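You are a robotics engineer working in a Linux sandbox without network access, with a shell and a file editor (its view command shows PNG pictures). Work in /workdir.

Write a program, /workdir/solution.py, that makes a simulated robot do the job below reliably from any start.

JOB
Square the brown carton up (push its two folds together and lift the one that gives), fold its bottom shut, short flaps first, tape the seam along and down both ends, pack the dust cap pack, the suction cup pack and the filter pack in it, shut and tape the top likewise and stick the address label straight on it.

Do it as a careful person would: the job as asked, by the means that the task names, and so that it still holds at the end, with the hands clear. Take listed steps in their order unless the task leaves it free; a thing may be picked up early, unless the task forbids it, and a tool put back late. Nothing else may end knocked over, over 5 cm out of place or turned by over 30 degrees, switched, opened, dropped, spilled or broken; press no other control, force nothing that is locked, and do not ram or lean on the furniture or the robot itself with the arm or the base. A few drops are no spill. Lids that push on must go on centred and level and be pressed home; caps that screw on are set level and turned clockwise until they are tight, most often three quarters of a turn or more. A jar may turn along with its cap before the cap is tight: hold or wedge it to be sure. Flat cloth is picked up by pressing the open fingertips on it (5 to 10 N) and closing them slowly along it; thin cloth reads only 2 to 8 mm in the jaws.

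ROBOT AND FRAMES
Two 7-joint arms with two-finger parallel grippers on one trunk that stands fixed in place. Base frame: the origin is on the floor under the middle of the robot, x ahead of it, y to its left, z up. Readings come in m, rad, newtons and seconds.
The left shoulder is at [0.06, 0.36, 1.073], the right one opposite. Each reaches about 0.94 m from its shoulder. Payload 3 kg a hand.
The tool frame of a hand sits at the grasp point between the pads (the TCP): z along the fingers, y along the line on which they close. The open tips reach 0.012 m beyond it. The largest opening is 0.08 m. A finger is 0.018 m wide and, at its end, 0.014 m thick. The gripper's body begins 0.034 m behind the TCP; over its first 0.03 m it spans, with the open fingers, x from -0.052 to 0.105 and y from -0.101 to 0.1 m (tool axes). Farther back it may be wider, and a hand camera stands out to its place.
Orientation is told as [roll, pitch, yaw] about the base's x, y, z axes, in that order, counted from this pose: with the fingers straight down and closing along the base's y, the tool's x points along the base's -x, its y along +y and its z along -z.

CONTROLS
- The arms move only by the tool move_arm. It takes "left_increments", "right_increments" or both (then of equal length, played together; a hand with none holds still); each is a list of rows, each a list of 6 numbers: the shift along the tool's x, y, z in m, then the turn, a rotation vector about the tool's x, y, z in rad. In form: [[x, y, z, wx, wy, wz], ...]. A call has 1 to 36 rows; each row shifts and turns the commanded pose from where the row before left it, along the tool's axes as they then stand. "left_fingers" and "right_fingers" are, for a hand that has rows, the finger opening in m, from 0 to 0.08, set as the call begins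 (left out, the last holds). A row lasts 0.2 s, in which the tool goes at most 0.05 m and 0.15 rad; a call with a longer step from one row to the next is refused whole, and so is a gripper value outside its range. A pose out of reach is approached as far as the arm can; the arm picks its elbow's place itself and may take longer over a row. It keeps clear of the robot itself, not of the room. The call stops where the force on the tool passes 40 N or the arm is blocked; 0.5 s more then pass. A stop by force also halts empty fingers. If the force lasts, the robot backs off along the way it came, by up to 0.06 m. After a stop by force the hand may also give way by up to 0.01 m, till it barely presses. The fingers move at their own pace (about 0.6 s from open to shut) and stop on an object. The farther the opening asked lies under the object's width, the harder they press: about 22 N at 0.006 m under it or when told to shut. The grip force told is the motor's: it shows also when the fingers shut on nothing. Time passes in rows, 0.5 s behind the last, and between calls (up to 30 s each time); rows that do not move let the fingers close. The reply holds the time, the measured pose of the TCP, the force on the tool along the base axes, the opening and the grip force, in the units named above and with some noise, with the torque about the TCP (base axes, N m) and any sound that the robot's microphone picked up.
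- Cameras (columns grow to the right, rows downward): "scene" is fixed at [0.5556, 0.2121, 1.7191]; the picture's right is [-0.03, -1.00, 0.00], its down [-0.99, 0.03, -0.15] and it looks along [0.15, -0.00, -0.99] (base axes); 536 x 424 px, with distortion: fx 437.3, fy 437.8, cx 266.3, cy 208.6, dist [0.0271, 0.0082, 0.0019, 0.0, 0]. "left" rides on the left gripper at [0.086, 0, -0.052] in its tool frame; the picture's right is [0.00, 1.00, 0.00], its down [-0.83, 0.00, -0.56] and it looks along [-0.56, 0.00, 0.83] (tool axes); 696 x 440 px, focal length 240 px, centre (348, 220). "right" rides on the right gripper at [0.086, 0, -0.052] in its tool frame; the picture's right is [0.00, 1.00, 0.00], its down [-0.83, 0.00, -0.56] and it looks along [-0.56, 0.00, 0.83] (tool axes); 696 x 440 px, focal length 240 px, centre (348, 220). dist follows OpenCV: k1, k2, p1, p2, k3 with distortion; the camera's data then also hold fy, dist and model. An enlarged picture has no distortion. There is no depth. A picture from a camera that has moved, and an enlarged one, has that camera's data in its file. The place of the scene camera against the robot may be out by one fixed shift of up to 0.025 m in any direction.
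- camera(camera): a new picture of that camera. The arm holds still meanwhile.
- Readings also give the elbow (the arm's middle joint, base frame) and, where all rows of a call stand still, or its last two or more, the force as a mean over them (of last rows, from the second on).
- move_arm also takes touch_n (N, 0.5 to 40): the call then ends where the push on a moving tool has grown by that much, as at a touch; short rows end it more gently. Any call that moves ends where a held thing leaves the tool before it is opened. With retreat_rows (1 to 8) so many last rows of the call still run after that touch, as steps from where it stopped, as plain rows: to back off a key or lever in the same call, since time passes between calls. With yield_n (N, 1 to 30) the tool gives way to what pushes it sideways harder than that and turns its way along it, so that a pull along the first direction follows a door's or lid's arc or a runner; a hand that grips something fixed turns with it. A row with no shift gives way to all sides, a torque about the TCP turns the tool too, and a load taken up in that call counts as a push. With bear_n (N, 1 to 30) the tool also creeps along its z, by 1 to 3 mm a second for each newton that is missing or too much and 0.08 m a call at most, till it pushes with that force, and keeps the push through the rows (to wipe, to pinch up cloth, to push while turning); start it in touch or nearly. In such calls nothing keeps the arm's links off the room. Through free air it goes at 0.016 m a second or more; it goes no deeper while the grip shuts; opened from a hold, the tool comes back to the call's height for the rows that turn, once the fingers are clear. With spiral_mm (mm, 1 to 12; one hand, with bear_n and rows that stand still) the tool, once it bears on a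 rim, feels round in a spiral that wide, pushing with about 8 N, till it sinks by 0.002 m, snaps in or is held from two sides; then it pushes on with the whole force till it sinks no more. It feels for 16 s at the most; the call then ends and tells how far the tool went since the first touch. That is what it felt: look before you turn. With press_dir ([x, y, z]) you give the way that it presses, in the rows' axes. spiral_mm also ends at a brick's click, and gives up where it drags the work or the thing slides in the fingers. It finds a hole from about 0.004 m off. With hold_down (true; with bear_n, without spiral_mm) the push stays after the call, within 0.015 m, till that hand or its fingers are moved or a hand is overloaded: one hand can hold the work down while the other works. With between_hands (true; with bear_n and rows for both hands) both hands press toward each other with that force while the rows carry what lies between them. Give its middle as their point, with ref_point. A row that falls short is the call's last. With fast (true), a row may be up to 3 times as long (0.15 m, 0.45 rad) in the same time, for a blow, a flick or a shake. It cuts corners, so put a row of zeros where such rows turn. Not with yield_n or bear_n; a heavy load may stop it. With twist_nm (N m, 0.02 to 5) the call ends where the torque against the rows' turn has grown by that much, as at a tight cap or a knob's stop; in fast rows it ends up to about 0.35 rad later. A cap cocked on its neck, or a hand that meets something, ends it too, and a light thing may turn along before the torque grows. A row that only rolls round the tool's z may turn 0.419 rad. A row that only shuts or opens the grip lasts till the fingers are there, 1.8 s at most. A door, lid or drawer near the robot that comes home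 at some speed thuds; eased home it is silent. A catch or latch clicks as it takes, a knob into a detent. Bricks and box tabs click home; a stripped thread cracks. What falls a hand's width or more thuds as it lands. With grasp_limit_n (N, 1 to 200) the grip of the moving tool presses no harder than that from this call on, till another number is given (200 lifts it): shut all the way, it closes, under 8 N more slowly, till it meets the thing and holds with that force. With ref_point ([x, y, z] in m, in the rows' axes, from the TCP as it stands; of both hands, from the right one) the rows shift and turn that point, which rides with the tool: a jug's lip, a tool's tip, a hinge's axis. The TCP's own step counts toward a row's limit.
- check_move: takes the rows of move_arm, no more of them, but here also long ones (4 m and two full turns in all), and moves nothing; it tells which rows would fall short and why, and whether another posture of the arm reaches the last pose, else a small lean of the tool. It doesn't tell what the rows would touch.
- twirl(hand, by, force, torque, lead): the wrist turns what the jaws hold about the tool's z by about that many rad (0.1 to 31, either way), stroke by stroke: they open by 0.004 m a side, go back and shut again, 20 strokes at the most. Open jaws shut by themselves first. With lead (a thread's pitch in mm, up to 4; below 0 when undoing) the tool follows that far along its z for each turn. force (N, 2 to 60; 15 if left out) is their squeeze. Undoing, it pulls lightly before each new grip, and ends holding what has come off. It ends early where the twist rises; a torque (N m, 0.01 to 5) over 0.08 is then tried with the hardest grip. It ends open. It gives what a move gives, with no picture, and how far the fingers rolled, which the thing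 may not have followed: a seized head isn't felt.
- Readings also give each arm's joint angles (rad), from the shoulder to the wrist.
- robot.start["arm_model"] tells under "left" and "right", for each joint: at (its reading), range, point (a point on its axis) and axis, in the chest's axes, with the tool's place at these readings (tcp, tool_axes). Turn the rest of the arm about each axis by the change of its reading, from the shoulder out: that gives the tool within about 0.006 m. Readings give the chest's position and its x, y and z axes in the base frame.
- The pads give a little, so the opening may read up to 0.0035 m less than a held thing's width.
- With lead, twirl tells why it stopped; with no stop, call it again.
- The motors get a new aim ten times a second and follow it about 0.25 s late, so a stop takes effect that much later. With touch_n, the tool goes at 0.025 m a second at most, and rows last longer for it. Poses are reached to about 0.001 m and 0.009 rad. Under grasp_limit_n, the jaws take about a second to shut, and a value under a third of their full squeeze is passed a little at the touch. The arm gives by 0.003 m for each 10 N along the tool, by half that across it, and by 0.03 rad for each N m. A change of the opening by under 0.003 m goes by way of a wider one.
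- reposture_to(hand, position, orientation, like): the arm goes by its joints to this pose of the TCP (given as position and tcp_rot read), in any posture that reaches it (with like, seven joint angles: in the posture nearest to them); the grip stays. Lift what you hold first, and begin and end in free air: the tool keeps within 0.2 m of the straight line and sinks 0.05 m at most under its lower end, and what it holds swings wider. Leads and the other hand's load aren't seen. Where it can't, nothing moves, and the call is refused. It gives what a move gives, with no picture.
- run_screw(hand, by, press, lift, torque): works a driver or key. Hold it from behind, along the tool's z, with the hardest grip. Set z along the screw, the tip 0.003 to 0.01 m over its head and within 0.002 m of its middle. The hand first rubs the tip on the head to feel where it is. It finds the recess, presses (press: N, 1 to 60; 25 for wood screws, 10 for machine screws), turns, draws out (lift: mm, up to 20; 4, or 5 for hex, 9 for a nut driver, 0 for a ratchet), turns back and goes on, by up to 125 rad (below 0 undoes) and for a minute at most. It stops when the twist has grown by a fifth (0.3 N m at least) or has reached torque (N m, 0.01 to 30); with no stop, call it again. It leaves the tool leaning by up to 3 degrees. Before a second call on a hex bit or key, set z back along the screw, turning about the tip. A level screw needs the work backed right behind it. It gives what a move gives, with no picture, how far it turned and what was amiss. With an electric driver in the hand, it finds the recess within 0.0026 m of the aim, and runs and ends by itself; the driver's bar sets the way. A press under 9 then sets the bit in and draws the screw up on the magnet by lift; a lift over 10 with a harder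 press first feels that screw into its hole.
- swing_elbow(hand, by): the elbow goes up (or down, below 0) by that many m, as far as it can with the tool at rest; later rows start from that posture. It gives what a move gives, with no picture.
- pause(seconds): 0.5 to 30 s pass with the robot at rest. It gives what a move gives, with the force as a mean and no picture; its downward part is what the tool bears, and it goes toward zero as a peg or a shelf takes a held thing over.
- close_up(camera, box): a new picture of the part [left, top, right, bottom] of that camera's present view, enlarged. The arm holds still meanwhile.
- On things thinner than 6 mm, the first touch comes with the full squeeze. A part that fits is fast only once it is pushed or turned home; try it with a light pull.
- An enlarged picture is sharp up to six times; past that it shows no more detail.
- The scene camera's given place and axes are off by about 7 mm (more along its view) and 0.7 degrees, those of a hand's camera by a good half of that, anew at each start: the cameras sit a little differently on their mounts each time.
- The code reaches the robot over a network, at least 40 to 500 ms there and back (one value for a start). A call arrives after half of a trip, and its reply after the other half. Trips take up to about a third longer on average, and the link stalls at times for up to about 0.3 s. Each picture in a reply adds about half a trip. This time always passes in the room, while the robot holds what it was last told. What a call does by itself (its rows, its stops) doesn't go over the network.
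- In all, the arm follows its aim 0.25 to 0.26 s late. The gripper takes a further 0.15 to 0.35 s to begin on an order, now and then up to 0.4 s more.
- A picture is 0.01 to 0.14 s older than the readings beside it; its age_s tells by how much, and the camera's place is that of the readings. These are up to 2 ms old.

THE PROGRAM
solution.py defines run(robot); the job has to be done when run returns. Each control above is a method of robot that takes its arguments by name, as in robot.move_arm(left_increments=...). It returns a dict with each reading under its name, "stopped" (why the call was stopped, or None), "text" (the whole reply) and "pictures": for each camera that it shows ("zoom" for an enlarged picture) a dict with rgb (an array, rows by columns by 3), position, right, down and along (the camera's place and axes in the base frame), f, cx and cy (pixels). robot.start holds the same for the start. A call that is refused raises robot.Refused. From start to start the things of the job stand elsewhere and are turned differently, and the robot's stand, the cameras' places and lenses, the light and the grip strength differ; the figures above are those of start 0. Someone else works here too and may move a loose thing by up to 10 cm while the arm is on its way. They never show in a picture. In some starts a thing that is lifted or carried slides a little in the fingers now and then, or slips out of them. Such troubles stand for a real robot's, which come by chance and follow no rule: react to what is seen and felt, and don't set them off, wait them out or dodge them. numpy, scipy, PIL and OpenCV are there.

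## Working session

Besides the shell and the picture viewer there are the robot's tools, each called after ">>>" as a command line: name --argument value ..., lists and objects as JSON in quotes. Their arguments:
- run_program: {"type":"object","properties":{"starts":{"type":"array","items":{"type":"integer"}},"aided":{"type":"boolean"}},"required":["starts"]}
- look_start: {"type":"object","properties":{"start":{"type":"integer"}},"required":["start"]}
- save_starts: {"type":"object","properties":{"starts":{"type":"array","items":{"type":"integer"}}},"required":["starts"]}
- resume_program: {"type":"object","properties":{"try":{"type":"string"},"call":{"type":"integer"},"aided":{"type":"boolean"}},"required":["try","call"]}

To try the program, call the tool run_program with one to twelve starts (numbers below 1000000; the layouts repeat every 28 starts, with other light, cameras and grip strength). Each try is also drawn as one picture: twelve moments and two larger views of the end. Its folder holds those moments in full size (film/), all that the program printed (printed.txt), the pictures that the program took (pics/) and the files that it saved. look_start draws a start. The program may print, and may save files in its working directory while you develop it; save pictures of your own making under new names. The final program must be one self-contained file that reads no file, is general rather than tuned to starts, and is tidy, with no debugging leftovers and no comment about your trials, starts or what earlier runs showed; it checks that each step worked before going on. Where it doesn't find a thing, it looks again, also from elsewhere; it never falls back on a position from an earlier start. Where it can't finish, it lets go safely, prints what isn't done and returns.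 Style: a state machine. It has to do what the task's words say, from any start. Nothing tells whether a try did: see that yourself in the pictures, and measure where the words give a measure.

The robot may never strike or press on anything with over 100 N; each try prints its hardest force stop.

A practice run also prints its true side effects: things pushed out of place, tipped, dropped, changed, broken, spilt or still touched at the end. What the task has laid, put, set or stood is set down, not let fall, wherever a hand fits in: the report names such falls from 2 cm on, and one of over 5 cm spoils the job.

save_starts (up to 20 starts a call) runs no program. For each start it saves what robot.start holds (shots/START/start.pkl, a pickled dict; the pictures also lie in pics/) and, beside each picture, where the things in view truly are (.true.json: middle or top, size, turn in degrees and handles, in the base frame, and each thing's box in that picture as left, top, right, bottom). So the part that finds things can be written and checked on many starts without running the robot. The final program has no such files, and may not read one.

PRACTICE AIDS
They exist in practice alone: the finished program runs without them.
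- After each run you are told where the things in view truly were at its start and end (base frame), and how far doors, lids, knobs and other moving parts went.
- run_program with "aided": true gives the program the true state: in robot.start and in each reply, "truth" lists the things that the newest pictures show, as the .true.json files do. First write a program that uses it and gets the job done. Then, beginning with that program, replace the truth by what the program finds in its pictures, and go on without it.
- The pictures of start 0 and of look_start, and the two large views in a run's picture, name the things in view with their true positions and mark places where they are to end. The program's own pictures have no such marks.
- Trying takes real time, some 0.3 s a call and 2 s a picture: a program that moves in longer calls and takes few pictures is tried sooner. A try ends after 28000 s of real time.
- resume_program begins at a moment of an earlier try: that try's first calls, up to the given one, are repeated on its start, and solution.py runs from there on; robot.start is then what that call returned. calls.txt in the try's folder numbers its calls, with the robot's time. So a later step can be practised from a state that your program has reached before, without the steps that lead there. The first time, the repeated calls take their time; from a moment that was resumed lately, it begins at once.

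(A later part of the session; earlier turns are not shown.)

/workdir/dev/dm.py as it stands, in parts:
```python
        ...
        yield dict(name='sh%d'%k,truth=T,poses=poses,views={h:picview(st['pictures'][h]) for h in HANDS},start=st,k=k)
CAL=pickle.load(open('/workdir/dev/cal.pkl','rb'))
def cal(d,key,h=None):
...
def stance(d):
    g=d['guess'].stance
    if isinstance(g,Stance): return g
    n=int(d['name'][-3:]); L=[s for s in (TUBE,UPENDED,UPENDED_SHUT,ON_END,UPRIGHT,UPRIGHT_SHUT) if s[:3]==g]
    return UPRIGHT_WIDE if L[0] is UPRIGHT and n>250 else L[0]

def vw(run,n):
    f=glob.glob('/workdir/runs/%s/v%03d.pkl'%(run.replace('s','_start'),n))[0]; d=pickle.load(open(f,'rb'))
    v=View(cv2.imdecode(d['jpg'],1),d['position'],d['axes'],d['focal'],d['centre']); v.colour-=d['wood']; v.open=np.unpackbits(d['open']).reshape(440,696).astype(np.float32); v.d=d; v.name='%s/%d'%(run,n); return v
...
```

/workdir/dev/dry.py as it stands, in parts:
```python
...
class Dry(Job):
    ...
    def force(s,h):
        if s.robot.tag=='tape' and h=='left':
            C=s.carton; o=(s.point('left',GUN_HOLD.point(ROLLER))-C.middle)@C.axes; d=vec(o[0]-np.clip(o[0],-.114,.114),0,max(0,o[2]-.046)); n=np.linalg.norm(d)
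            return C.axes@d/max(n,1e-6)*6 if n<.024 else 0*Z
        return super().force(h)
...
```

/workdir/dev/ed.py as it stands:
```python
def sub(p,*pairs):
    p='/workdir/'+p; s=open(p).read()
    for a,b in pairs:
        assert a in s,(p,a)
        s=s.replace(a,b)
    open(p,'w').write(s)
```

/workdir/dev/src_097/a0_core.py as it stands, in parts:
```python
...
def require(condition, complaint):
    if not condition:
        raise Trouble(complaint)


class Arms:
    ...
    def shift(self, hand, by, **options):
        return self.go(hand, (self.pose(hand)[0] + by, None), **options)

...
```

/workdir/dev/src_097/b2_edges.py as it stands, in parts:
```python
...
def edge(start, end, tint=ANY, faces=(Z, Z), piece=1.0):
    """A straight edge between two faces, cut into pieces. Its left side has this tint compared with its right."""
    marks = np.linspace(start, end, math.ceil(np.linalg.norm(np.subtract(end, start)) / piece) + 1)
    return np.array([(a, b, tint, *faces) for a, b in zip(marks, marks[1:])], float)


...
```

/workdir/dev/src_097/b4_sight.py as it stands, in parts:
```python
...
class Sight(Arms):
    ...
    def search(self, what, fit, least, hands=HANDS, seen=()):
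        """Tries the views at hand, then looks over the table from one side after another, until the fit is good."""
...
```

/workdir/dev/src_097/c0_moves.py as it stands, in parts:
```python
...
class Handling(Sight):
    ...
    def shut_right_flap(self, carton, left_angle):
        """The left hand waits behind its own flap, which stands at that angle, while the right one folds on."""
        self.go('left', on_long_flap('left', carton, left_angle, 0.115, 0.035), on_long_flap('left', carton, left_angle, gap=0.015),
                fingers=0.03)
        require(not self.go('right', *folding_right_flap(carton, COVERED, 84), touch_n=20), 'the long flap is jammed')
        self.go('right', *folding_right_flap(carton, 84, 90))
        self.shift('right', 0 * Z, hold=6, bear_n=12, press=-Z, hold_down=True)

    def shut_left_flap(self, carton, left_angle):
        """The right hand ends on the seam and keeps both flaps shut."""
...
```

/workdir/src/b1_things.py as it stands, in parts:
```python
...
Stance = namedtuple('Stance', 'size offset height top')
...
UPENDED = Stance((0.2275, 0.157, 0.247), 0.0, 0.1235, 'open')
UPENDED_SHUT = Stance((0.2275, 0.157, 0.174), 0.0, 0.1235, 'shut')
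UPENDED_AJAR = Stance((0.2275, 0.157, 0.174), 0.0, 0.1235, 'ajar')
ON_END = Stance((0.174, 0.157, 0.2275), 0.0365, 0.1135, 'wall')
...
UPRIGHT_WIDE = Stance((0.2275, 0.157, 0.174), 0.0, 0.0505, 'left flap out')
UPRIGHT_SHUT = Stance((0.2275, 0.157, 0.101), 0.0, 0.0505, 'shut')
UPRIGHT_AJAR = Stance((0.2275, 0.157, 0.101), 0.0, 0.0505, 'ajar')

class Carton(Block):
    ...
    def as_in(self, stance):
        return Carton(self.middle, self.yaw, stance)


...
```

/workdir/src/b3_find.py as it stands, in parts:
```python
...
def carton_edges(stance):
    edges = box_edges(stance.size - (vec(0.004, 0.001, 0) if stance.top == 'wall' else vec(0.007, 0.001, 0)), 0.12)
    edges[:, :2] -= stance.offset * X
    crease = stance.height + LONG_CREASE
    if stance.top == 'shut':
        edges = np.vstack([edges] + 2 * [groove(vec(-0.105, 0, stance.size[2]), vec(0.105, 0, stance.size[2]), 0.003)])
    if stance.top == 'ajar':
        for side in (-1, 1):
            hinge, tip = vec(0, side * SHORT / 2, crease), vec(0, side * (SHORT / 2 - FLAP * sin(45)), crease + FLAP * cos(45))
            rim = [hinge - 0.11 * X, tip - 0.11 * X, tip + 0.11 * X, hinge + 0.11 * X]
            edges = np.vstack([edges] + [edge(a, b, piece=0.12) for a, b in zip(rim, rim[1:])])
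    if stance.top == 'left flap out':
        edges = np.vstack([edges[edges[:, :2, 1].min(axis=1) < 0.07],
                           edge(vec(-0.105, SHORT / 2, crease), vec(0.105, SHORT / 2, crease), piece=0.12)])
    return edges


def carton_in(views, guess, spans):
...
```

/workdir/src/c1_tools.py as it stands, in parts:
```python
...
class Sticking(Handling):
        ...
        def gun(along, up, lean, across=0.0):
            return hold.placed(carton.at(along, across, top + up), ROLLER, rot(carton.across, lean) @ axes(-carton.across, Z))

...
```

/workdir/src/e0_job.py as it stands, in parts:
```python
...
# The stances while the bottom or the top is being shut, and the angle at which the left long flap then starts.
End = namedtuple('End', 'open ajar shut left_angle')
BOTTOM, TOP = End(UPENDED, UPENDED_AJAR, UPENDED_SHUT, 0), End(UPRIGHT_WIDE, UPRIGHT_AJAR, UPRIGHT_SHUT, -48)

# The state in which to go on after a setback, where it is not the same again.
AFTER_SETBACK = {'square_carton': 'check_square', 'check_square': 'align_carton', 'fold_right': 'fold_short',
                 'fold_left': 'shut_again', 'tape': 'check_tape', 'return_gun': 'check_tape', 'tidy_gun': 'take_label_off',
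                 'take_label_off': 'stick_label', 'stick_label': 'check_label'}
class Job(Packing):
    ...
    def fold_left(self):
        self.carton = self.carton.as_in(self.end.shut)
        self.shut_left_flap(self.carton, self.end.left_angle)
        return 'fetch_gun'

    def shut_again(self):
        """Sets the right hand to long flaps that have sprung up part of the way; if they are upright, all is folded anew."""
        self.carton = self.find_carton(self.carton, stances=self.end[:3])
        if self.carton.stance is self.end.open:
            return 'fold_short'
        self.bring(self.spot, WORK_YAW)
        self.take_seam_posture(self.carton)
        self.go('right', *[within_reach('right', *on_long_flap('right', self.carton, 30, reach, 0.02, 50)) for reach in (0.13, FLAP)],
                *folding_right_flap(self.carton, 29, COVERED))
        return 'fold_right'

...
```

```bash
cd /workdir; cat src/c1_tools.py
```

```text
# ---------------------------------------------------------------- handling the tape gun and the label

TAIL, LABEL_SIDE = 0.046, -0.028
BESIDE = (0.27, 0.22)  # Where the upright gun waits: along and across from the carton's middle.
TIPPED_ASIDE = 0.08
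GUN_IN_HAND = np.array([GUN_HOLD.point(vec(x, y, z)) for x in (-0.19, 0.117) for y in (-0.044, 0.082) for z in (-0.025, 0.033)])


def drawn_near(gun):
    """The gun, shifted as far as it takes for the left hand to reach its grasp."""
    return Gun(gun.middle + within_reach('left', *gun_grasp(gun))[0] - gun_grasp(gun)[0], gun.yaw)


def rolling(pose, gun, across, angle, rise=0.0):
    """The hand's way when it rolls the gun about a line on the table, this far across from its middle."""
    (p, R), pivot = pose, level(gun.at(0, across), TABLE)
    turns = [(rot(gun.along, a), rise * a / angle) for a in sweep(0, angle, 5)]
    return [(pivot + turn @ (p - pivot) + up * Z, turn @ R) for turn, up in turns]


def rocking(gun, table):
    """The places through which a gun on its reel rolls until its handle's end is just above the table.

    It starts from its nose, or from where its handle rests on the table's edge."""
    back = (gun.at(REEL[0])[0] - table.near) / max(gun.along[0], 0.01)
    resting = math.degrees(math.atan2(REEL_RADIUS, back) + math.asin(0.0175 / math.hypot(REEL_RADIUS, back)))
    first = gun.lie.pitch if gun.lie.pitch < 0 else max(ON_REEL.pitch, resting)
    return [Gun(gun.at(0.0012 * (first - pitch)), gun.yaw, on_reel(pitch)) for pitch in (first, *sweep(first, ON_REEL.pitch - 4, 10))]


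def low_over(place, R):
    """The left hand with these axes, holding the gun just above the place: from there it cannot fall far."""
    gun = GUN_IN_HAND @ R.T
    lowest = np.vstack([gun, hand_points((0 * Z, R), HANDLE_WIDTH)])[:, 2].min()
    return within_reach('left', level(place.at(-0.025) - gun.mean(axis=0), TABLE + 0.04 - lowest), R)


class Sticking(Handling):

    def find_gun(self, guess, lies=()):
        """The gun, lying like the guess or in whichever of these ways fits best."""
        def look(gun):
            above = within_reach('left', *gun_grasp(gun, 0.225 if lies else 0.15))
            self.travel({'left': (level(above[0], max(above[0][2], 1.0)), above[1])}, fingers=0.08)
            self.take_posture('left', above, POSTURE['left'])
            return [self.view('left')]

        return self.track('tape gun', guess, look, lambda views, near, spans: gun_in(views, near, spans, lies), 0.36, ['left'])

    def search_gun(self):
        """Looks for a gun that has fallen, and so may lie any way round, on edge or upturned."""
        middle = Gun((self.table.near + 0.19, self.table.left - 0.42), 0)
        seen = self.overview(OVERVIEWS[0], ['left']) + self.overview(OVERVIEWS[2], ['left'])
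        found = self.search('tape gun', lambda views: gun_in(views, middle, (0.2, 0.3, 180), LIES), 0.28, ['left'], seen)
        return self.find_gun(found, LIES)

    def holds_gun(self):
        return 0.012 < self.gap('left') < 0.036

    def gun_hold(self):
        """How the gun lies in the left hand now."""
        hold = handle_in(self.view('left'), self.pose('left'))
        require(hold and self.holds_gun(), 'the tape gun is not in the hand')
        return hold

    def grip_gun(self, pose, opening=0.042, shut_to=0.0):
        self.go('left', within_reach('left', pose[0] + 0.045 * Z, pose[1]), fingers=opening)
        require(not self.go('left', pose, step=0.005, touch_n=8, slack=0.01), 'something is in the way of the fingers')
        self.grip('left', shut_to, 8)
        require(self.holds_gun(), 'the fingers have missed the handle')

    def grip_gun_from_above(self, pose, shut_to=0.0):
        self.travel({'left': (level(pose[0], max(pose[0][2] + 0.05, TABLE + 0.2)), pose[1])})
        self.grip_gun(pose, 0.06, shut_to)

    def leave_gun(self, expected):
        """Lets go of the gun; returns how it lies then."""
        self.grip('left', 0.06, 4)
        p, R = self.pose('left')
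        self.go('left', within_reach('left', p - 0.07 * R[:, 2], R), step=0.015, slack=0.03)
        return self.find_gun(expected, LIES)

    def slide_gun(self, gun, goal):
        """Slides the gun over the table by its handle and turns it as far as one stroke does.

        If it stands on edge, it is brought beside the goal and tipped on to its plate there."""
        side, turn = round(sin(gun.lie.roll)), np.clip(wrap(goal.yaw - gun.yaw), -90, 90)
        *way, gun = rocking(gun, self.table) if side < 0 else [gun]
        shift = goal.at(0, -side * TIPPED_ASIDE / 2) - gun.middle
        way += [Gun(gun.middle + share * shift, gun.yaw + share * turn, gun.lie) for share in np.linspace(0, 1, 7)]
        first, last = wrap(gun.yaw, -25 - turn / 2, 180), way[-1]
        grasps = max(([(place.handle(along), down(first + place.yaw - gun.yaw)) for place in way]
                      for along in ((-0.128,) if side else (-0.065, -0.107, -0.135))),
                     key=lambda poses: min(0.01, *(reach_left('left', pose) for pose in poses)))
        self.grip_gun_from_above(grasps[0])
        self.go('left', *[within_reach('left', *pose) for pose in grasps[1:-1]], grasps[-1], step=0.01, turn=0.05, slack=0.02)
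        if side and abs(turn) < 90:
            self.go('left', *rolling(self.pose('left'), last, side * ON_PLATE.height, -side * 40, 0.008), step=0.01, slack=0.02)
            last = Gun(last.at(0, side * TIPPED_ASIDE), last.yaw)
        return self.leave_gun(last)

    def turn_gun_over(self, gun):
        """Raises the gun by the end of its handle, and lays it down again half a turn round.

        The grip is light, so that the gun swivels between the pads until it hangs."""
        length, yaw = NOSE + 0.133, wrap(gun.yaw, 65, 180)

        def pose(angle, spin, up=0.0):
            point = gun.handle(NOSE - length * cos(angle), (length + up) * sin(angle))
            return within_reach('left', point, rot(gun.across, -0.28 * angle) @ down(yaw - spin))

        self.grip_gun_from_above(pose(0, 0), HANDLE_WIDTH - 0.0035)
        self.go('left', *[pose(angle, 0) for angle in sweep(0, 90, 10)], step=0.015, slack=0.03)
        self.go('left', *[pose(90, spin) for spin in (60, 120, 180)], turn=0.1, hold=3, slack=0.03)
        self.shift('left', -0.05 * Z, step=0.002, touch_n=3)
        up = self.pose('left')[0][2] - pose(90, 180)[0][2] + 0.002
        self.go('left', *[pose(angle, 180, up) for angle in sweep(95, 5, 5)], step=0.012, slack=0.03)
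        self.shift('left', -0.04 * Z, step=0.002, touch_n=6)
        return self.leave_gun(Gun(gun.at(0, -2 * (gun.middle - gun.handle(0)) @ gun.across), gun.yaw))

    def raise_gun(self, gun, carton):
        """Brings the gun upright beside the carton. It is never lifted level: so its weight would twist it in the fingers."""
        p, R = gun_grasp(gun)
        rolled = rolling((p, R), gun, -0.062, 35)
        self.go('left', *rolled, (rolled[-1][0] + 0.03 * Z, None), step=0.01)
        beside = GUN_HOLD.placed(carton.at(*BESIDE, 0.11), ROLLER, rot(carton.across, -10) @ axes(-carton.across, Z))
        turns = [rot(heading(gun.yaw + axis), 38) @ R for axis in (0, -50, -100, -140)]
        self.go('left', *[low_over(gun, turn) for turn in turns + turning('left', turns[-1], beside[1])], beside, turn=0.1, slack=0.03)
        self.raise_elbow('left')

    def put_gun_down(self, place):
        """Lays the gun down as near to the place as the arm reaches; returns where that is."""
        place, (p, R) = drawn_near(place), self.pose('left')
        way = [low_over(place, turn) for turn in turning('left', R, gun_grasp(place)[1])]
        self.go('left', (level(way[0][0], p[2]), way[0][1]), *way, turn=0.1, slack=0.03)
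        require(self.holds_gun(), 'the tape gun is not in the hand')
        hold = handle_in(self.view('left'), self.pose('left')) or GUN_HOLD
        self.go('left', within_reach('left', *gun_grasp(place, 0.025, hold)), slack=0.015)
        self.shift('left', -0.04 * Z, step=0.002, touch_n=6)
        self.grip('left', 0.042, 4)
        self.go('left', within_reach('left', *gun_grasp(place, 0.15, hold)), step=0.02, slack=0.03)
        return place

    def lay_tape(self, carton, hold):
        """Runs the gun up the near wall, along the seam and down the far wall, and cuts the tape there.

        `hold` tells how the gun lies in the left hand. The right hand starts on the seam. The push and the
        gun's lean are kept such that the gun is levered as little as can be in the fingers."""
        ahead, top, roller = carton.along, LONG_CREASE + CARD / 2, hold.point(ROLLER)
        on_walls = np.clip(0.21 * self.reply['left_grip_force'], 4.8, 6)

        def gun(along, up, lean, across=0.0):
            return hold.placed(carton.at(along, across, top + up), ROLLER, rot(carton.across, lean) @ axes(-carton.across, Z))

        def where():
            offset = self.point('left', roller) - carton.at(up=top)
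            return offset @ ahead, offset[2]

        def roll(along, up, lean, normal, rows=0, most=7.5, **options):
            """Rolls on while pressing on a face; `normal` is 0 for the top and -90 or 90 for the walls."""
            toward = -Z * cos(normal) - ahead * sin(normal)
            push = min(most, np.interp(normal, [-90, -45, 0, 45, 90], [on_walls, 6, 7.5, 5.5, on_walls - 0.8]))
            if np.linalg.norm(self.force('left')) < 2:  # A wrist that feels next to nothing counts the push from here on.
                push = max(1, push + (self.force('left') - weight) @ toward)
            self.go('left', gun(along, up, lean), step=0.004, turn=0.04, hold=rows, press=toward, bear_n=float(push), slack=0.015, **options)

        def round_edge(first, leans, done):
            """Rolls round an edge in short steps, each along the face on which the roller is felt to bear; returns the last lean."""
            normal, farthest, lean = first, first, leans[0]
            for _ in range(24):
                (along, up), lag = where(), np.interp(farthest - first, [15, 45, 80], leans) - lean
                lag = min(lag, 0.8 * self.joint_room('left', 7)[1] - 3)
                stride, lean = 0.0035 * (lag < 14), lean + min(lag, 14)
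                roll(along + stride * cos(normal), up - stride * sin(normal), lean, normal, 3)
                felt = (self.force('left') - weight) @ np.column_stack([ahead, Z])
                normal = math.degrees(math.atan2(*felt)) + 10 if np.linalg.norm(felt) > 2 else normal + 25
                normal = float(np.clip(normal, first, first + 90))
                farthest = max(farthest, normal)
                if normal > first + 80 and done(*where()):
                    break
            return lean

        def move_right_hand_aside():
            self.shift('right', 0.025 * Z, step=0.005)
            self.shift('right', -0.065 * carton.across, step=0.02)
            self.shift('right', -0.021 * Z, step=0.004)
            self.shift('right', 0 * Z, hold=8, bear_n=14, press=-Z, hold_down=True)

        def cut():
            self.heard = ''
            for lean in (62, 48, 42, 37, 32, 27):
                roll(where()[0], -TAIL, lean, 90, 3, most=4)
                if 'snap' in self.heard:
                    return

        def leave():
            along, up = where()
            along += np.sign(along) * 0.025
            self.go('left', (self.point('left', 0 * Z) + np.sign(along) * 0.025 * ahead, None), step=0.005, slack=0.05)
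            self.go('left', gun(along, 0.06, np.clip(200 * along, -25, 30)), gun(BESIDE[0], 0.08, 0, BESIDE[1]), step=0.025, slack=0.03)

        self.go('left', gun(0, 0.05, -10, 0.18), gun(-0.15, 0.04, -25), gun(-0.145, -TAIL, -42), turn=0.1, hold=5)
        weight = self.force('left')
        try:
            self.go('left', gun(-0.13, -TAIL, -42), step=0.003)
            roll(-0.128, -TAIL, -42, -90, 14)
            near = where()[0]
            require(abs(near + 0.126) < 0.02, 'the roller does not meet the near wall')
            roll(near, -0.005, -42, -90)
            round_edge(-90, (-42, -35, -10), lambda along, up: along > near + 0.018)
            roll(max(near + 0.03, where()[0]), where()[1], -8, 0, 4, hold_down=True)
            move_right_hand_aside()
            for along, lean in ((-0.03, 8), (0.04, 22), (0.075, 38), (near + 0.228, 50)):
                roll(along, where()[1], lean, 0)
            lean = round_edge(0, (50, 76, 76), lambda along, up: up < -0.008)
            roll(where()[0], -TAIL, lean, 90)
            cut()
        finally:
            leave()
        self.shift('right', 0.02 * Z, step=0.005)
        self.shift('right', 0.12 * Z - 0.1 * carton.across - 0.1 * X)

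    def find_label(self, guess):
        def look(label):
            pose = label_grasp(label, 0.04, 0.06)
            self.travel({'right': pose}, fingers=0.056)
            if self.joint_room('right', 6)[0] < 7:
                self.go('right', high('right', *pose), slack=0.1)
                self.take_posture('right', high('right', *pose), WRIST_TURNED_OVER)
                self.go('right', within_reach('right', *pose), slack=0.03)
            return [self.view('right')]

        return self.track('label', guess, look, label_in, 0.3, ['right'])

    def take_label(self, label):
        """Pinches the end that stands out from the feeder and peels the label off."""
        self.go('right', label_grasp(label, 0.04), fingers=0.056, slack=0.003)
        self.go('right', label_grasp(label), step=0.008, slack=0.003)
        self.grip('right', 0.0, 7)
        self.go('right', *[label_grasp(label, *place) for place in ((0.03, 0.005), (0.06, 0.035), (0.09, 0.085))], step=0.005)

    def label_hold(self, carton):
        """How the label lies in the right hand, seen from above by the left one; None if it is not there."""
        self.travel({'right': (carton.at(-0.074, LABEL_SIDE, 0.172), axes(carton.along * cos(30) - Z * sin(30), -carton.across))})
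        self.travel({'left': (carton.at(0.07, LABEL_SIDE, 0.25), down(carton.yaw - 180))}, fingers=0.08)
        hold, contrast = hold_in(self.view('left'), self.pose('right'), HELD_LABEL_EDGES, (0.016, 0.016, 24))
        self.shift('left', 0.1 * carton.across)
        return hold if contrast > 0.22 else None

    def lay_label(self, carton, hold):
        """Sets the label's free end on the carton, lowers the rest, and lets go while the left hand holds that end down."""
        top = LONG_CREASE + CARD / 2

        def lowered(angle, pitch, up=0.0):
            point = carton.at(0.057 - 0.072 * cos(angle), LABEL_SIDE, top + 0.002 + 0.072 * sin(angle) + up)
            return hold.placed(point, vec(0, 0, 0.043), axes(carton.along * cos(pitch) - Z * sin(pitch), -carton.across))

        def finger(up, along=0.034, across=0.0):
            R = side_axes('left', rot(Z, -70) @ carton.across, -Z, 59)
            return placed(carton.at(along, LABEL_SIDE + across, top + up), LOWER_EDGE, R)

        self.travel({'left': finger(0.06, 0.08, 0.06)}, fingers=0.002)
        self.go('right', lowered(42, 30, 0.03))
        self.go('right', *[lowered(*at) for at in ((42, 30), (35, 33), (25, 40), (12, 47))], step=0.005)
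        self.go('left', finger(0.025, 0.05), finger(0.005), step=0.015)
        self.shift('left', 0 * Z, hold=8, bear_n=10, press=-Z, hold_down=True)
        self.grip('right', 0.012, 3)
        self.shift('right', -0.03 * self.pose('right')[1][:, 2], step=0.003)
        self.shift('right', 0.05 * Z - 0.1 * carton.along - 0.1 * carton.across)
        self.shift('left', 0.03 * Z, step=0.006)

    def press_label(self, label):
        """Presses the label on with both fingertips, from its far end to its near one."""
        for along in (0.038, 0.0, -0.038):
            p, R = placed(level(label.at(along), TABLE + label.size[2]), TIP, down(label.yaw - 180))
            self.go('left', (level(self.pose('left')[0], p[2] + 0.035), None), (p + 0.035 * Z, R), (p + 0.005 * Z, R), step=0.015, fingers=0.022)
            self.shift('left', 0 * Z, hold=8, bear_n=10, press=-Z)
        self.shift('left', 0.03 * Z, step=0.006)
```

```bash
cd /workdir; python3 - <<'E'
import sys; sys.path.insert(0,'/workdir/dev')
from ed import sub
sub('src/b1_things.py',("UPENDED_AJAR = Stance","UPENDED_TAPED = Stance((0.2275, 0.157, 0.174), 0.0, 0.1235, 'taped')\nUPENDED_AJAR = Stance"),
("UPRIGHT_AJAR = Stance","UPRIGHT_TAPED = Stance((0.2275, 0.157, 0.101), 0.0, 0.0505, 'taped')\nUPRIGHT_AJAR = Stance"))
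sub('src/b3_find.py',("    if stance.top == 'ajar':","""    if stance.top == 'taped':
        edges = np.vstack([edges] + [edge(*[vec(side * end, side * 0.024, stance.size[2]) for end in (0.105, -0.105)], YELLOWER / 2, piece=0.12)
                                     for side in (-1, 1)])
    if stance.top == 'ajar':"""))
sub('src/e0_job.py',("'open ajar shut left_angle'","'open ajar shut taped left_angle'"),
("BOTTOM, TOP = End(UPENDED, UPENDED_AJAR, UPENDED_SHUT, 0), End(UPRIGHT_WIDE, UPRIGHT_AJAR, UPRIGHT_SHUT, -48)",
"BOTTOM = End(UPENDED, UPENDED_AJAR, UPENDED_SHUT, UPENDED_TAPED, 0)\nTOP = End(UPRIGHT_WIDE, UPRIGHT_AJAR, UPRIGHT_SHUT, UPRIGHT_TAPED, -48)"),
("self.end[:3]","self.end[:4]"),
("""        self.carton = self.carton.as_in(self.end.shut)
        if missing:""","""        self.carton = self.carton.as_in(self.end.taped)
        if missing:"""))
E
cat > /tmp/a.py <<'E'
import sys; sys.path.insert(0,'/workdir/dev')
from dm import *
cases=[]
for f in sorted(glob.glob('/workdir/runs/*/log.txt')):
    run=f.split('/')[-2]
    if run<'095': continue
    st='';seen=set()
    for l in open(f):
        if l.startswith('=='): st=l.split()[2]; first=True
        m=re.match(r'FIT #(\d+) carton_in  2 ',l)
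        if m and first and (st=='shut_again' or st=='fold_short' and run>'101'): cases.append((run.replace('_start','s'),int(m[1]),st)); first=False
for run,n,st in cases[int(sys.argv[1])::2]:
    V=[vw(run,n-1),vw(run,n)]; d=V[1].d; C=d['carton']; e=BOTTOM if C.stance.height>.1 else TOP
    print(run,n,st,np.round([carton_in(V,C.as_in(s),NEAR)[1] for s in e[:4]],2),[round(t['now']) for k,t in d['truth'].items() if ('bottom' if e is BOTTOM else 'top') in k])
E
cd /tmp; (python3 a.py 0 >o0 & python3 a.py 1 > o1; wait); cat o0 o1; cd /workdir; /tmp/p.sh 101 139 380 421 200 | sed 's/ R(.*//'; grep -h "G[0-9]" runs/101_start139/log.txt | head -1
```

```text
097s100 147 shut_again [0.21 0.21 0.17 0.2 ] [5, 75, 1, 67]
101s128 345 fold_short [0.36 0.23 0.15 0.19] [0, 0, 1, -46]
101s129 388 fold_short [0.34 0.23 0.15 0.16] [1, -46, 0, 0]
101s130 382 fold_short [0.31 0.21 0.15 0.16] [0, -46, 0, 0]
101s131 360 fold_short [0.28 0.21 0.16 0.16] [0, 0, 1, -46]
101s132 342 fold_short [0.34 0.23 0.15 0.18] [0, 1, 0, -46]
101s133 388 fold_short [0.36 0.22 0.15 0.16] [1, -47, 0, 0]
101s134 372 fold_short [0.36 0.23 0.15 0.17] [1, -47, 0, 0]
101s135 351 fold_short [0.35 0.21 0.15 0.18] [1, -46, 0, 0]
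101s136 381 fold_short [0.33 0.22 0.15 0.18] [0, 1, 0, -46]
101s138 374 fold_short [0.36 0.23 0.14 0.17] [0, -48, 0, 0]
101s139 355 fold_short [0.37 0.23 0.16 0.17] [0, 1, -46, 0]
101s128 94 fold_short [0.31 0.2  0.16 0.19] [0, 0, 0, 0]
101s129 116 fold_short [0.29 0.2  0.15 0.16] [0, 0, 0, 0]
101s130 112 fold_short [0.28 0.16 0.14 0.15] [0, 0, 0, 0]
101s131 121 fold_short [0.26 0.17 0.13 0.14] [0, 0, 0, 1]
101s132 112 fold_short [0.31 0.18 0.14 0.18] [0, 0, 0, 0]
101s133 111 fold_short [0.32 0.21 0.15 0.18] [0, 0, 0, 0]
101s134 107 fold_short [0.32 0.2  0.15 0.18] [0, 0, 0, 0]
101s135 90 fold_short [0.33 0.19 0.15 0.18] [0, 0, 0, 1]
101s136 116 fold_short [0.32 0.19 0.15 0.17] [0, 1, 0, 0]
101s138 90 fold_short [0.32 0.18 0.15 0.18] [0, 0, 0, 0]
101s139 106 fold_short [0.32 0.2  0.15 0.18] [0, 0, 0, 0]
101s139 465 shut_again [0.18 0.25 0.22 0.33] [90, 90, 90, 90]
#380 fold_left>shut_left_flap bear_=13 L(53 32 64) F(-0.4 4.3 15.2) g30.0
#381 fold_left>shut_left_flap L(52 30 77) F(0.3 0.4 -0.5) g29.9
#382 fold_left>shut_left_flap L(52 150 176) F(0.3 -0.2 -0.9) g29.9
== #382 fetch_gun t=912 real=496
#383 fetch_gun bear_=13
#384 travel>come L(-1 119 212) F(-0.1 -0.1 0.5) g79.9
#385 track>look_at camera
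FIT #385 carton_in  1 [0.631 0.204] 32.1 [0.35] cpu 0.3 guess [2. 4. 1.] shut 0.101 skew -2.3 err [-0.8  2.9 -0.2]
#386 travel>come L(316 312 209) F(-0.2 -1.2 -0.3) g79.9
#387 take_posture>reposture reposture_to
#388 track>look camera
FIT #388 gun_in  1 [0.768 0.653] 1.2 [0.68] cpu 0.2 guess [-3. -2. -0.] roll 0 tilt 0 err [-1.9  0.5 -0.8]
#389 fetch_gun>grip_gun L(312 308 28) F(0.0 -0.7 0.4) g41.9
#390 fetch_gun>grip_gun touch=8 L(313 312 -18) F(0.7 -0.2 -0.1) g41.9
#391 grip_gun>grip L(312 312 -18) F(-0.4 0.3 1.4) g22.0
#392 fetch_gun>raise_gun L(442 177 6) F(0.1 -0.2 -0.4) g21.9 T0.26
#393 fetch_gun>raise_gun L(476 350 97) F(-0.1 0.2 -0.2) g21.9 T0.17
#394 fetch_gun>raise_gun L(268 219 111) F(-1.0 -0.2 0.2) g21.9 T-0.04
#395 raise_gun>raise_elbow swing_elbow L(268 219 112) F(0.5 0.2 0.2) g21.9 T-0.02
#396 raise_gun>raise_elbow swing_elbow L(268 220 111) F(-1.1 1.3 -0.5) g21.7 T-0.05
#397 fetch_gun>gun_hold camera L(268 220 111) F(-1.1 1.3 -0.5) g21.7 T-0.05
FIT #397 handle_in [-1.8  0.   0.8] -11.8  true [-2.6 -1.5 -0.7] -12.1
== #397 tape t=947 real=527
#398 tape>lay_tape L(-146 1 3) F(-0.3 -0.0 -0.2) g21.8 T0.12
#399 tape>lay_tape L(-130 0 6) F(0.1 -0.9 0.0) g21.8 T0.16
#400 lay_tape>roll bear_=5.06 L(-129 -1 3) F(-4.7 -0.2 0.6) g21.8 T0.64
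#401 lay_tape>roll bear_=5.06 L(-126 0 45) F(-5.5 -0.1 0.6) g22.5 T0.64
#402 round_edge>roll bear_=5.06 L(-126 0 49) F(-4.4 -0.1 -0.2) g22.5 T0.66
#403 round_edge>roll bear_=5.26 L(-125 0 53) F(-5.3 -0.2 0.8) g22.5 T0.64
#404 round_edge>roll bear_=5.51 L(-123 -1 58) F(-5.1 0.1 3.1) g22.5 T0.29
#405 round_edge>roll bear_=5.98 L(-122 0 58) F(-7.1 -0.1 3.8) g22.3 T0.61
#406 round_edge>roll bear_=5.91 L(-114 1 63) F(-4.0 0.1 2.6) g22.1 T0.01
#407 round_edge>roll bear_=6.06 L(-105 0 63) F(-0.2 -0.1 2.9) g22.1 T-0.47
#408 lay_tape>roll bear_=4.36 L(-100 0 49) F(0.3 -0.3 8.5) g25.6 T-0.69
#409 lay_tape>move_right_hand_aside
#410 lay_tape>move_right_hand_aside
#411 lay_tape>move_right_hand_aside
#412 lay_tape>move_right_hand_aside bear_=14
#413 lay_tape>roll bear_=1.86 L(-28 0 60) F(-0.1 0.6 5.8) g23.3 T-0.15
#414 lay_tape>roll bear_=1.51 L(39 0 61) F(0.8 -0.0 2.6) g21.9 T-0.12
#415 lay_tape>roll bear_=4.71 L(72 -1 61) F(0.1 0.2 8.5) g22.0 T0.63
#416 lay_tape>roll bear_=7.5 L(97 0 55) F(-0.8 -0.2 8.0) g22.8 T0.78
#417 round_edge>roll bear_=7.5 L(102 1 52) F(0.2 -0.1 8.8) g23.1 T0.80
#418 round_edge>roll bear_=6.91 L(105 1 49) F(1.2 0.3 9.2) g23.8 T0.78
#419 round_edge>roll bear_=6.64 L(107 0 45) F(0.7 0.2 8.7) g24.2 T0.82
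#420 round_edge>roll bear_=6.77 L(110 -1 42) F(0.8 0.1 8.9) g24.5 T0.92
#421 round_edge>roll bear_=6.75 L(112 1 40) F(0.4 0.8 9.2) g24.9 T1.03
#196 return_gun>put_gun_down L(468 273 0) F(0.5 0.1 0.1) g22.0 T0.24 G24 T0.20
```

```bash
cd /workdir; cat > /tmp/a.py <<'E'
import glob,re
for f in sorted(glob.glob('/workdir/runs/*/log.txt')):
    run=f.split('/')[-2]
    if run<'095': continue
    T=open(f).read(); G=re.search(r' G(\d\d)',T); 
    for m in re.finditer(r'== #(\d+) tape .*?(?===)',T,re.S):
        L=[l for l in m[0].split('\n') if l.startswith('#')]
        k=[i for i,l in enumerate(L) if 'aside' in l]
        if not k: continue
        o=[]
        for l in L[k[-1]+3:]:
            q=re.search(r'bear_=([\d.]+) L\((\S+) (\S+) (\S+)\) F\((\S+) (\S+) (\S+)\) g(\S+) T(\S+)',l)
            if q and float(q[7])>5: o.append((int(q[2]),float(q[7]),float(q[8]),float(q[9])))
        print(run[:3],run[9:],m[1],'G',G and G[1],len(o),' '.join('%d:%.0f/%.1f/%.1f'%x for x in o[:7]))
E
python3 /tmp/a.py | sort -k5n | cut -c1-150
```

```text
095 100 153 G None 4 74:7/21.9/0.4 100:5/21.9/0.3 113:7/21.9/0.4 121:5/21.9/0.2
095 105 180 G None 5 74:8/21.8/0.6 104:6/21.8/0.5 107:8/21.8/0.6 110:7/21.8/0.6 120:6/21.8/0.3
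095 105 417 G None 6 76:7/21.8/0.4 105:7/21.8/0.5 108:8/21.8/0.6 111:9/21.8/0.7 122:6/21.8/-0.6 123:5/21.8/0.3
095 107 142 G None 5 76:7/21.9/0.5 108:6/21.9/0.5 110:7/21.9/0.6 114:8/21.9/0.7 124:6/21.9/0.2
095 23 142 G None 5 75:7/22.1/0.4 103:6/22.1/0.4 107:7/22.1/0.5 110:8/22.1/0.7 119:6/22.1/0.2
095 23 390 G None 3 75:7/21.7/0.4 100:6/21.7/0.5 114:5/21.7/0.3
097 100 236 G None 7 75:7/22.1/0.5 103:6/22.1/0.4 112:5/22.1/0.1 104:7/21.8/0.9 106:7/22.0/1.0 110:8/22.0/1.0 118:7/22.0/0.4
097 100 473 G None 9 67:7/21.6/0.4 93:9/22.0/0.9 97:10/22.0/0.9 100:10/22.0/0.9 103:10/22.1/1.0 107:10/22.3/1.0 110:10/22.5/1.0
097 107 147 G None 7 75:5/22.1/0.4 106:7/22.1/0.5 109:8/22.1/0.7 112:8/22.1/0.8 123:6/22.1/-0.5 123:5/22.1/0.1 126:5/22.1/0.0
097 107 404 G None 2 74:7/22.0/0.4 102:6/22.0/0.4
097 112 191 G None 10 73:8/21.9/0.4 93:6/21.9/0.5 97:8/21.9/0.6 99:7/21.9/0.7 102:8/21.9/0.8 105:8/21.9/0.8 110:8/21.9/0.7
097 112 458 G None 5 75:7/21.7/0.6 106:6/21.7/0.5 112:7/21.7/0.6 121:6/21.7/0.4 124:6/21.7/0.4
097 113 158 G None 8 75:8/21.8/0.5 102:6/21.8/0.5 105:7/21.8/0.7 108:8/21.8/0.6 111:8/21.8/0.8 117:8/21.8/0.4 124:5/21.8/0.2
097 113 381 G None 6 75:6/21.8/0.5 102:7/21.8/0.6 104:8/21.8/0.7 107:8/21.8/0.7 110:8/21.8/0.8 121:5/21.8/0.2
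097 116 148 G None 7 74:6/22.1/0.5 100:6/22.1/0.3 115:6/22.1/0.2 119:5/22.1/0.0 120:6/22.1/0.3 122:7/22.1/0.6 125:7/22.1/0.5
097 116 387 G None 6 103:7/22.0/0.5 105:8/22.0/0.7 107:8/22.0/0.8 119:7/22.0/-0.4 120:6/22.0/0.3 122:6/22.0/0.5
097 117 199 G None 5 77:8/22.0/0.5 105:7/22.0/0.5 109:8/22.0/0.5 112:8/22.0/0.6 123:6/22.0/0.2
097 117 471 G None 6 73:8/22.0/0.6 101:6/22.0/0.4 107:5/22.0/0.4 112:6/22.0/0.5 117:6/22.0/0.3 122:6/22.0/0.2
097 118 174 G None 7 75:6/22.0/0.3 105:7/22.0/0.6 107:8/22.0/0.7 110:8/22.0/0.7 121:5/22.0/-0.3 121:6/22.0/0.4 124:5/22.0/0.2
097 118 446 G None 5 76:8/21.8/0.5 107:6/21.8/0.6 111:7/21.8/0.6 114:8/21.8/0.7 124:6/21.8/0.4
097 119 165 G None 6 73:7/22.2/0.4 101:6/22.2/0.4 106:7/22.2/0.6 109:9/22.2/0.7 113:8/22.2/0.6 122:6/22.2/0.3
097 119 400 G None 7 76:7/21.9/0.4 100:7/21.9/0.5 104:7/21.9/0.5 106:8/21.9/0.8 110:8/21.9/0.6 118:5/21.9/-0.1 119:6/21.9/0.4
097 120 204 G None 5 75:7/21.8/0.4 106:6/21.8/0.6 113:6/21.8/0.3 117:8/21.8/0.6 124:6/21.8/0.2
097 120 434 G None 5 78:6/21.8/0.5 106:7/21.8/0.5 109:7/21.8/0.6 111:7/21.8/0.7 123:6/21.8/0.3
097 121 170 G None 6 76:8/21.7/0.5 105:5/21.7/0.4 111:5/21.7/0.4 116:5/21.7/0.1 120:5/21.7/0.3 123:6/21.7/0.4
097 121 411 G None 6 75:7/22.1/0.5 101:6/22.1/0.4 105:7/22.1/0.7 114:5/22.1/0.1 118:6/22.1/0.5 121:6/22.1/0.2
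097 124 185 G None 6 74:8/22.3/0.5 102:6/22.3/0.4 106:8/22.3/0.6 108:7/22.3/0.6 114:8/22.3/0.4 120:6/22.3/0.4
097 124 437 G None 3 74:8/21.8/0.6 100:6/21.8/0.5 107:8/21.8/0.8
097 127 165 G None 2 111:7/22.3/0.5 117:7/22.3/0.1
097 127 413 G None 8 72:8/21.7/0.5 99:7/21.7/0.5 101:7/21.7/0.6 104:8/22.0/0.8 115:6/22.0/-0.3 114:5/22.0/0.2 116:6/22.0/0.5
101 128 152 G 21 5 75:8/21.8/0.6 104:6/21.8/0.5 107:7/22.2/0.5 109:7/22.3/0.6 112:7/22.3/0.6
101 128 391 G 21 2 73:8/22.0/0.5 102:6/22.0/0.4
101 133 178 G 21 4 75:8/21.9/0.5 104:6/21.9/0.5 107:7/21.9/0.6 109:7/22.0/0.7
101 133 430 G 21 3 72:6/21.8/0.4 98:6/21.8/0.3 103:6/22.1/0.6
101 139 159 G 24 5 77:7/22.2/0.4 104:6/22.2/0.4 109:6/22.2/0.5 114:7/22.0/0.5 122:6/22.0/-0.4
101 139 397 G 24 17 72:8/22.0/0.6 97:8/22.8/0.8 102:9/23.1/0.8 105:9/23.8/0.8 107:9/24.2/0.8 110:9/24.5/0.9 112:9/24.9/1.0
101 139 497 G 24 5 74:8/22.1/0.5 102:7/22.1/0.5 105:7/22.1/0.5 108:8/22.0/0.7 113:8/22.0/0.5
101 131 182 G 25 6 74:7/22.0/0.5 104:6/22.0/0.5 108:7/21.6/0.5 111:8/22.2/0.7 116:8/22.2/0.4 123:5/22.1/0.3
101 131 402 G 25 5 75:8/21.8/0.6 105:6/21.8/0.5 108:6/21.8/0.6 119:5/22.1/0.4 121:5/21.8/0.2
101 132 169 G 25 4 74:8/21.9/0.5 104:7/21.9/0.4 107:8/22.2/0.5 116:7/22.2/-0.4
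101 132 384 G 25 4 74:9/21.9/0.6 104:6/21.9/0.4 106:7/21.9/0.7 109:7/21.9/0.7
101 134 164 G 25 6 75:7/21.8/0.5 103:6/21.8/0.5 107:7/21.8/0.6 108:8/21.8/0.7 111:8/22.3/0.8 118:8/22.4/0.3
101 134 414 G 25 6 74:5/21.9/0.3 103:7/21.7/0.5 106:7/22.0/0.5 108:7/22.0/0.7 119:5/22.0/-0.4 121:6/22.1/0.3
101 130 174 G 32 7 75:7/21.9/0.4 105:9/21.6/0.8 108:10/22.3/1.0 111:10/22.4/0.9 115:10/22.7/1.0 119:10/22.7/1.1 123:10/22.5/0.9
101 130 424 G 32 4 76:6/21.9/0.4 107:6/21.9/0.4 114:7/21.9/0.8 117:7/21.9/0.7
101 138 147 G 32 8 73:6/22.0/0.5 101:7/22.0/0.5 104:7/22.0/0.6 108:8/22.0/0.6 110:8/22.0/0.6 114:9/22.0/0.6 123:6/22.0/0.3
101 138 416 G 32 7 74:8/21.6/0.5 102:7/21.6/0.6 105:7/21.6/0.6 108:7/21.6/0.7 118:7/21.6/-0.5 120:5/21.6/0.4 123:5/21.6/0.1
101 129 196 G 40 7 75:8/21.9/0.4 102:6/21.9/0.5 110:6/21.9/0.4 106:7/21.9/0.7 110:5/21.9/0.7 121:5/21.9/0.4 124:6/21.9/0.4
101 129 430 G 40 5 74:8/22.1/0.6 104:5/22.1/0.2 110:6/22.1/0.6 123:6/22.1/0.3 125:6/22.1/0.5
101 136 173 G 41 7 75:7/22.1/0.4 101:6/22.1/0.5 105:8/22.1/1.0 106:8/22.1/1.1 109:9/22.0/1.2 118:8/22.0/0.4 120:5/21.7/0.3
101 136 423 G 41 6 74:6/22.0/0.4 100:6/22.0/0.4 107:5/22.0/0.3 111:7/22.0/0.7 118:7/22.0/-0.2 120:5/22.0/0.4
101 135 144 G 44 5 74:9/21.8/0.5 102:6/21.8/0.4 116:6/21.8/0.6 122:6/21.8/0.3 126:5/21.8/0.3
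101 135 393 G 44 6 74:8/22.0/0.4 102:7/22.0/0.5 105:7/22.0/0.6 108:8/22.0/0.7 112:8/22.0/0.6 122:6/22.0/0.4
```

```bash
cd /workdir; grep -h "shut_right_flap bear_=12" runs/09[5-9]*/log.txt runs/10*/log.txt | sed 's/.* R(/R(/' | awk '{print $3,$6}' | tr -d ')' | sort -k2n | sed -n '1,6p;$p' | tr '\n' ';'; python3 - <<'E'
import sys; sys.path.insert(0,'/workdir/dev')
from ed import sub
sub('src/c1_tools.py',("""                push = max(1, push + (self.force('left') - weight) @ toward)
            self.go('left', gun(along, up, lean), step=0.004, turn=0.04, hold=rows, press=toward, bear_n=float(push), slack=0.015, **options)
""","""                push += (self.force('left') - weight) @ toward
            elif self.gap('left') > snug + 0.0007:  # The gun prises the fingers apart: its weight now counts as part of the push.
                push -= weight @ toward
            self.go('left', gun(along, up, lean), step=0.004, turn=0.04, hold=rows, press=toward, bear_n=max(1.0, float(push)),
                    slack=0.015, **options)
"""),("weight = self.force('left')\n","weight, snug = self.force('left'), self.gap('left')\n"))
sub('src/c0_moves.py',("""        self.shift('right', 0 * Z, hold=6, bear_n=12, press=-Z, hold_down=True)
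""","""        self.shift('right', 0 * Z, hold=6, bear_n=12, press=-Z, hold_down=True)
        require(self.force('right')[2] > 3, 'the finger has slipped off the long flap')
"""))
E
cd /tmp; python3 /workdir/dev/dry.py 2 | tail -3; cat /workdir/solution.py; cat /workdir/dev/build.sh
```

```text
36 0.6;64 9.9;65 10.0;64 10.1;64 10.1;64 10.2;65 11.5;2; calls; 381; square_carton/r clear 0.012
{'square_carton': (np.float64(0.023), 54), 'fold_short': (np.float64(0.019), 90), 'fold_left': (np.float64(0.005), 97), 'make_room': (np.float64(0.005), 198), 'stick_label': (np.float64(0.022), 363)}
import sys; sys.path.insert(0,'/workdir/dev')
from dv import *
def run(robot): Dev(robot).play()
#!/bin/bash
cat /workdir/src/[a-y]*.py > /workdir/solution.py; python3 -m py_compile /workdir/solution.py && wc -l /workdir/solution.py
```

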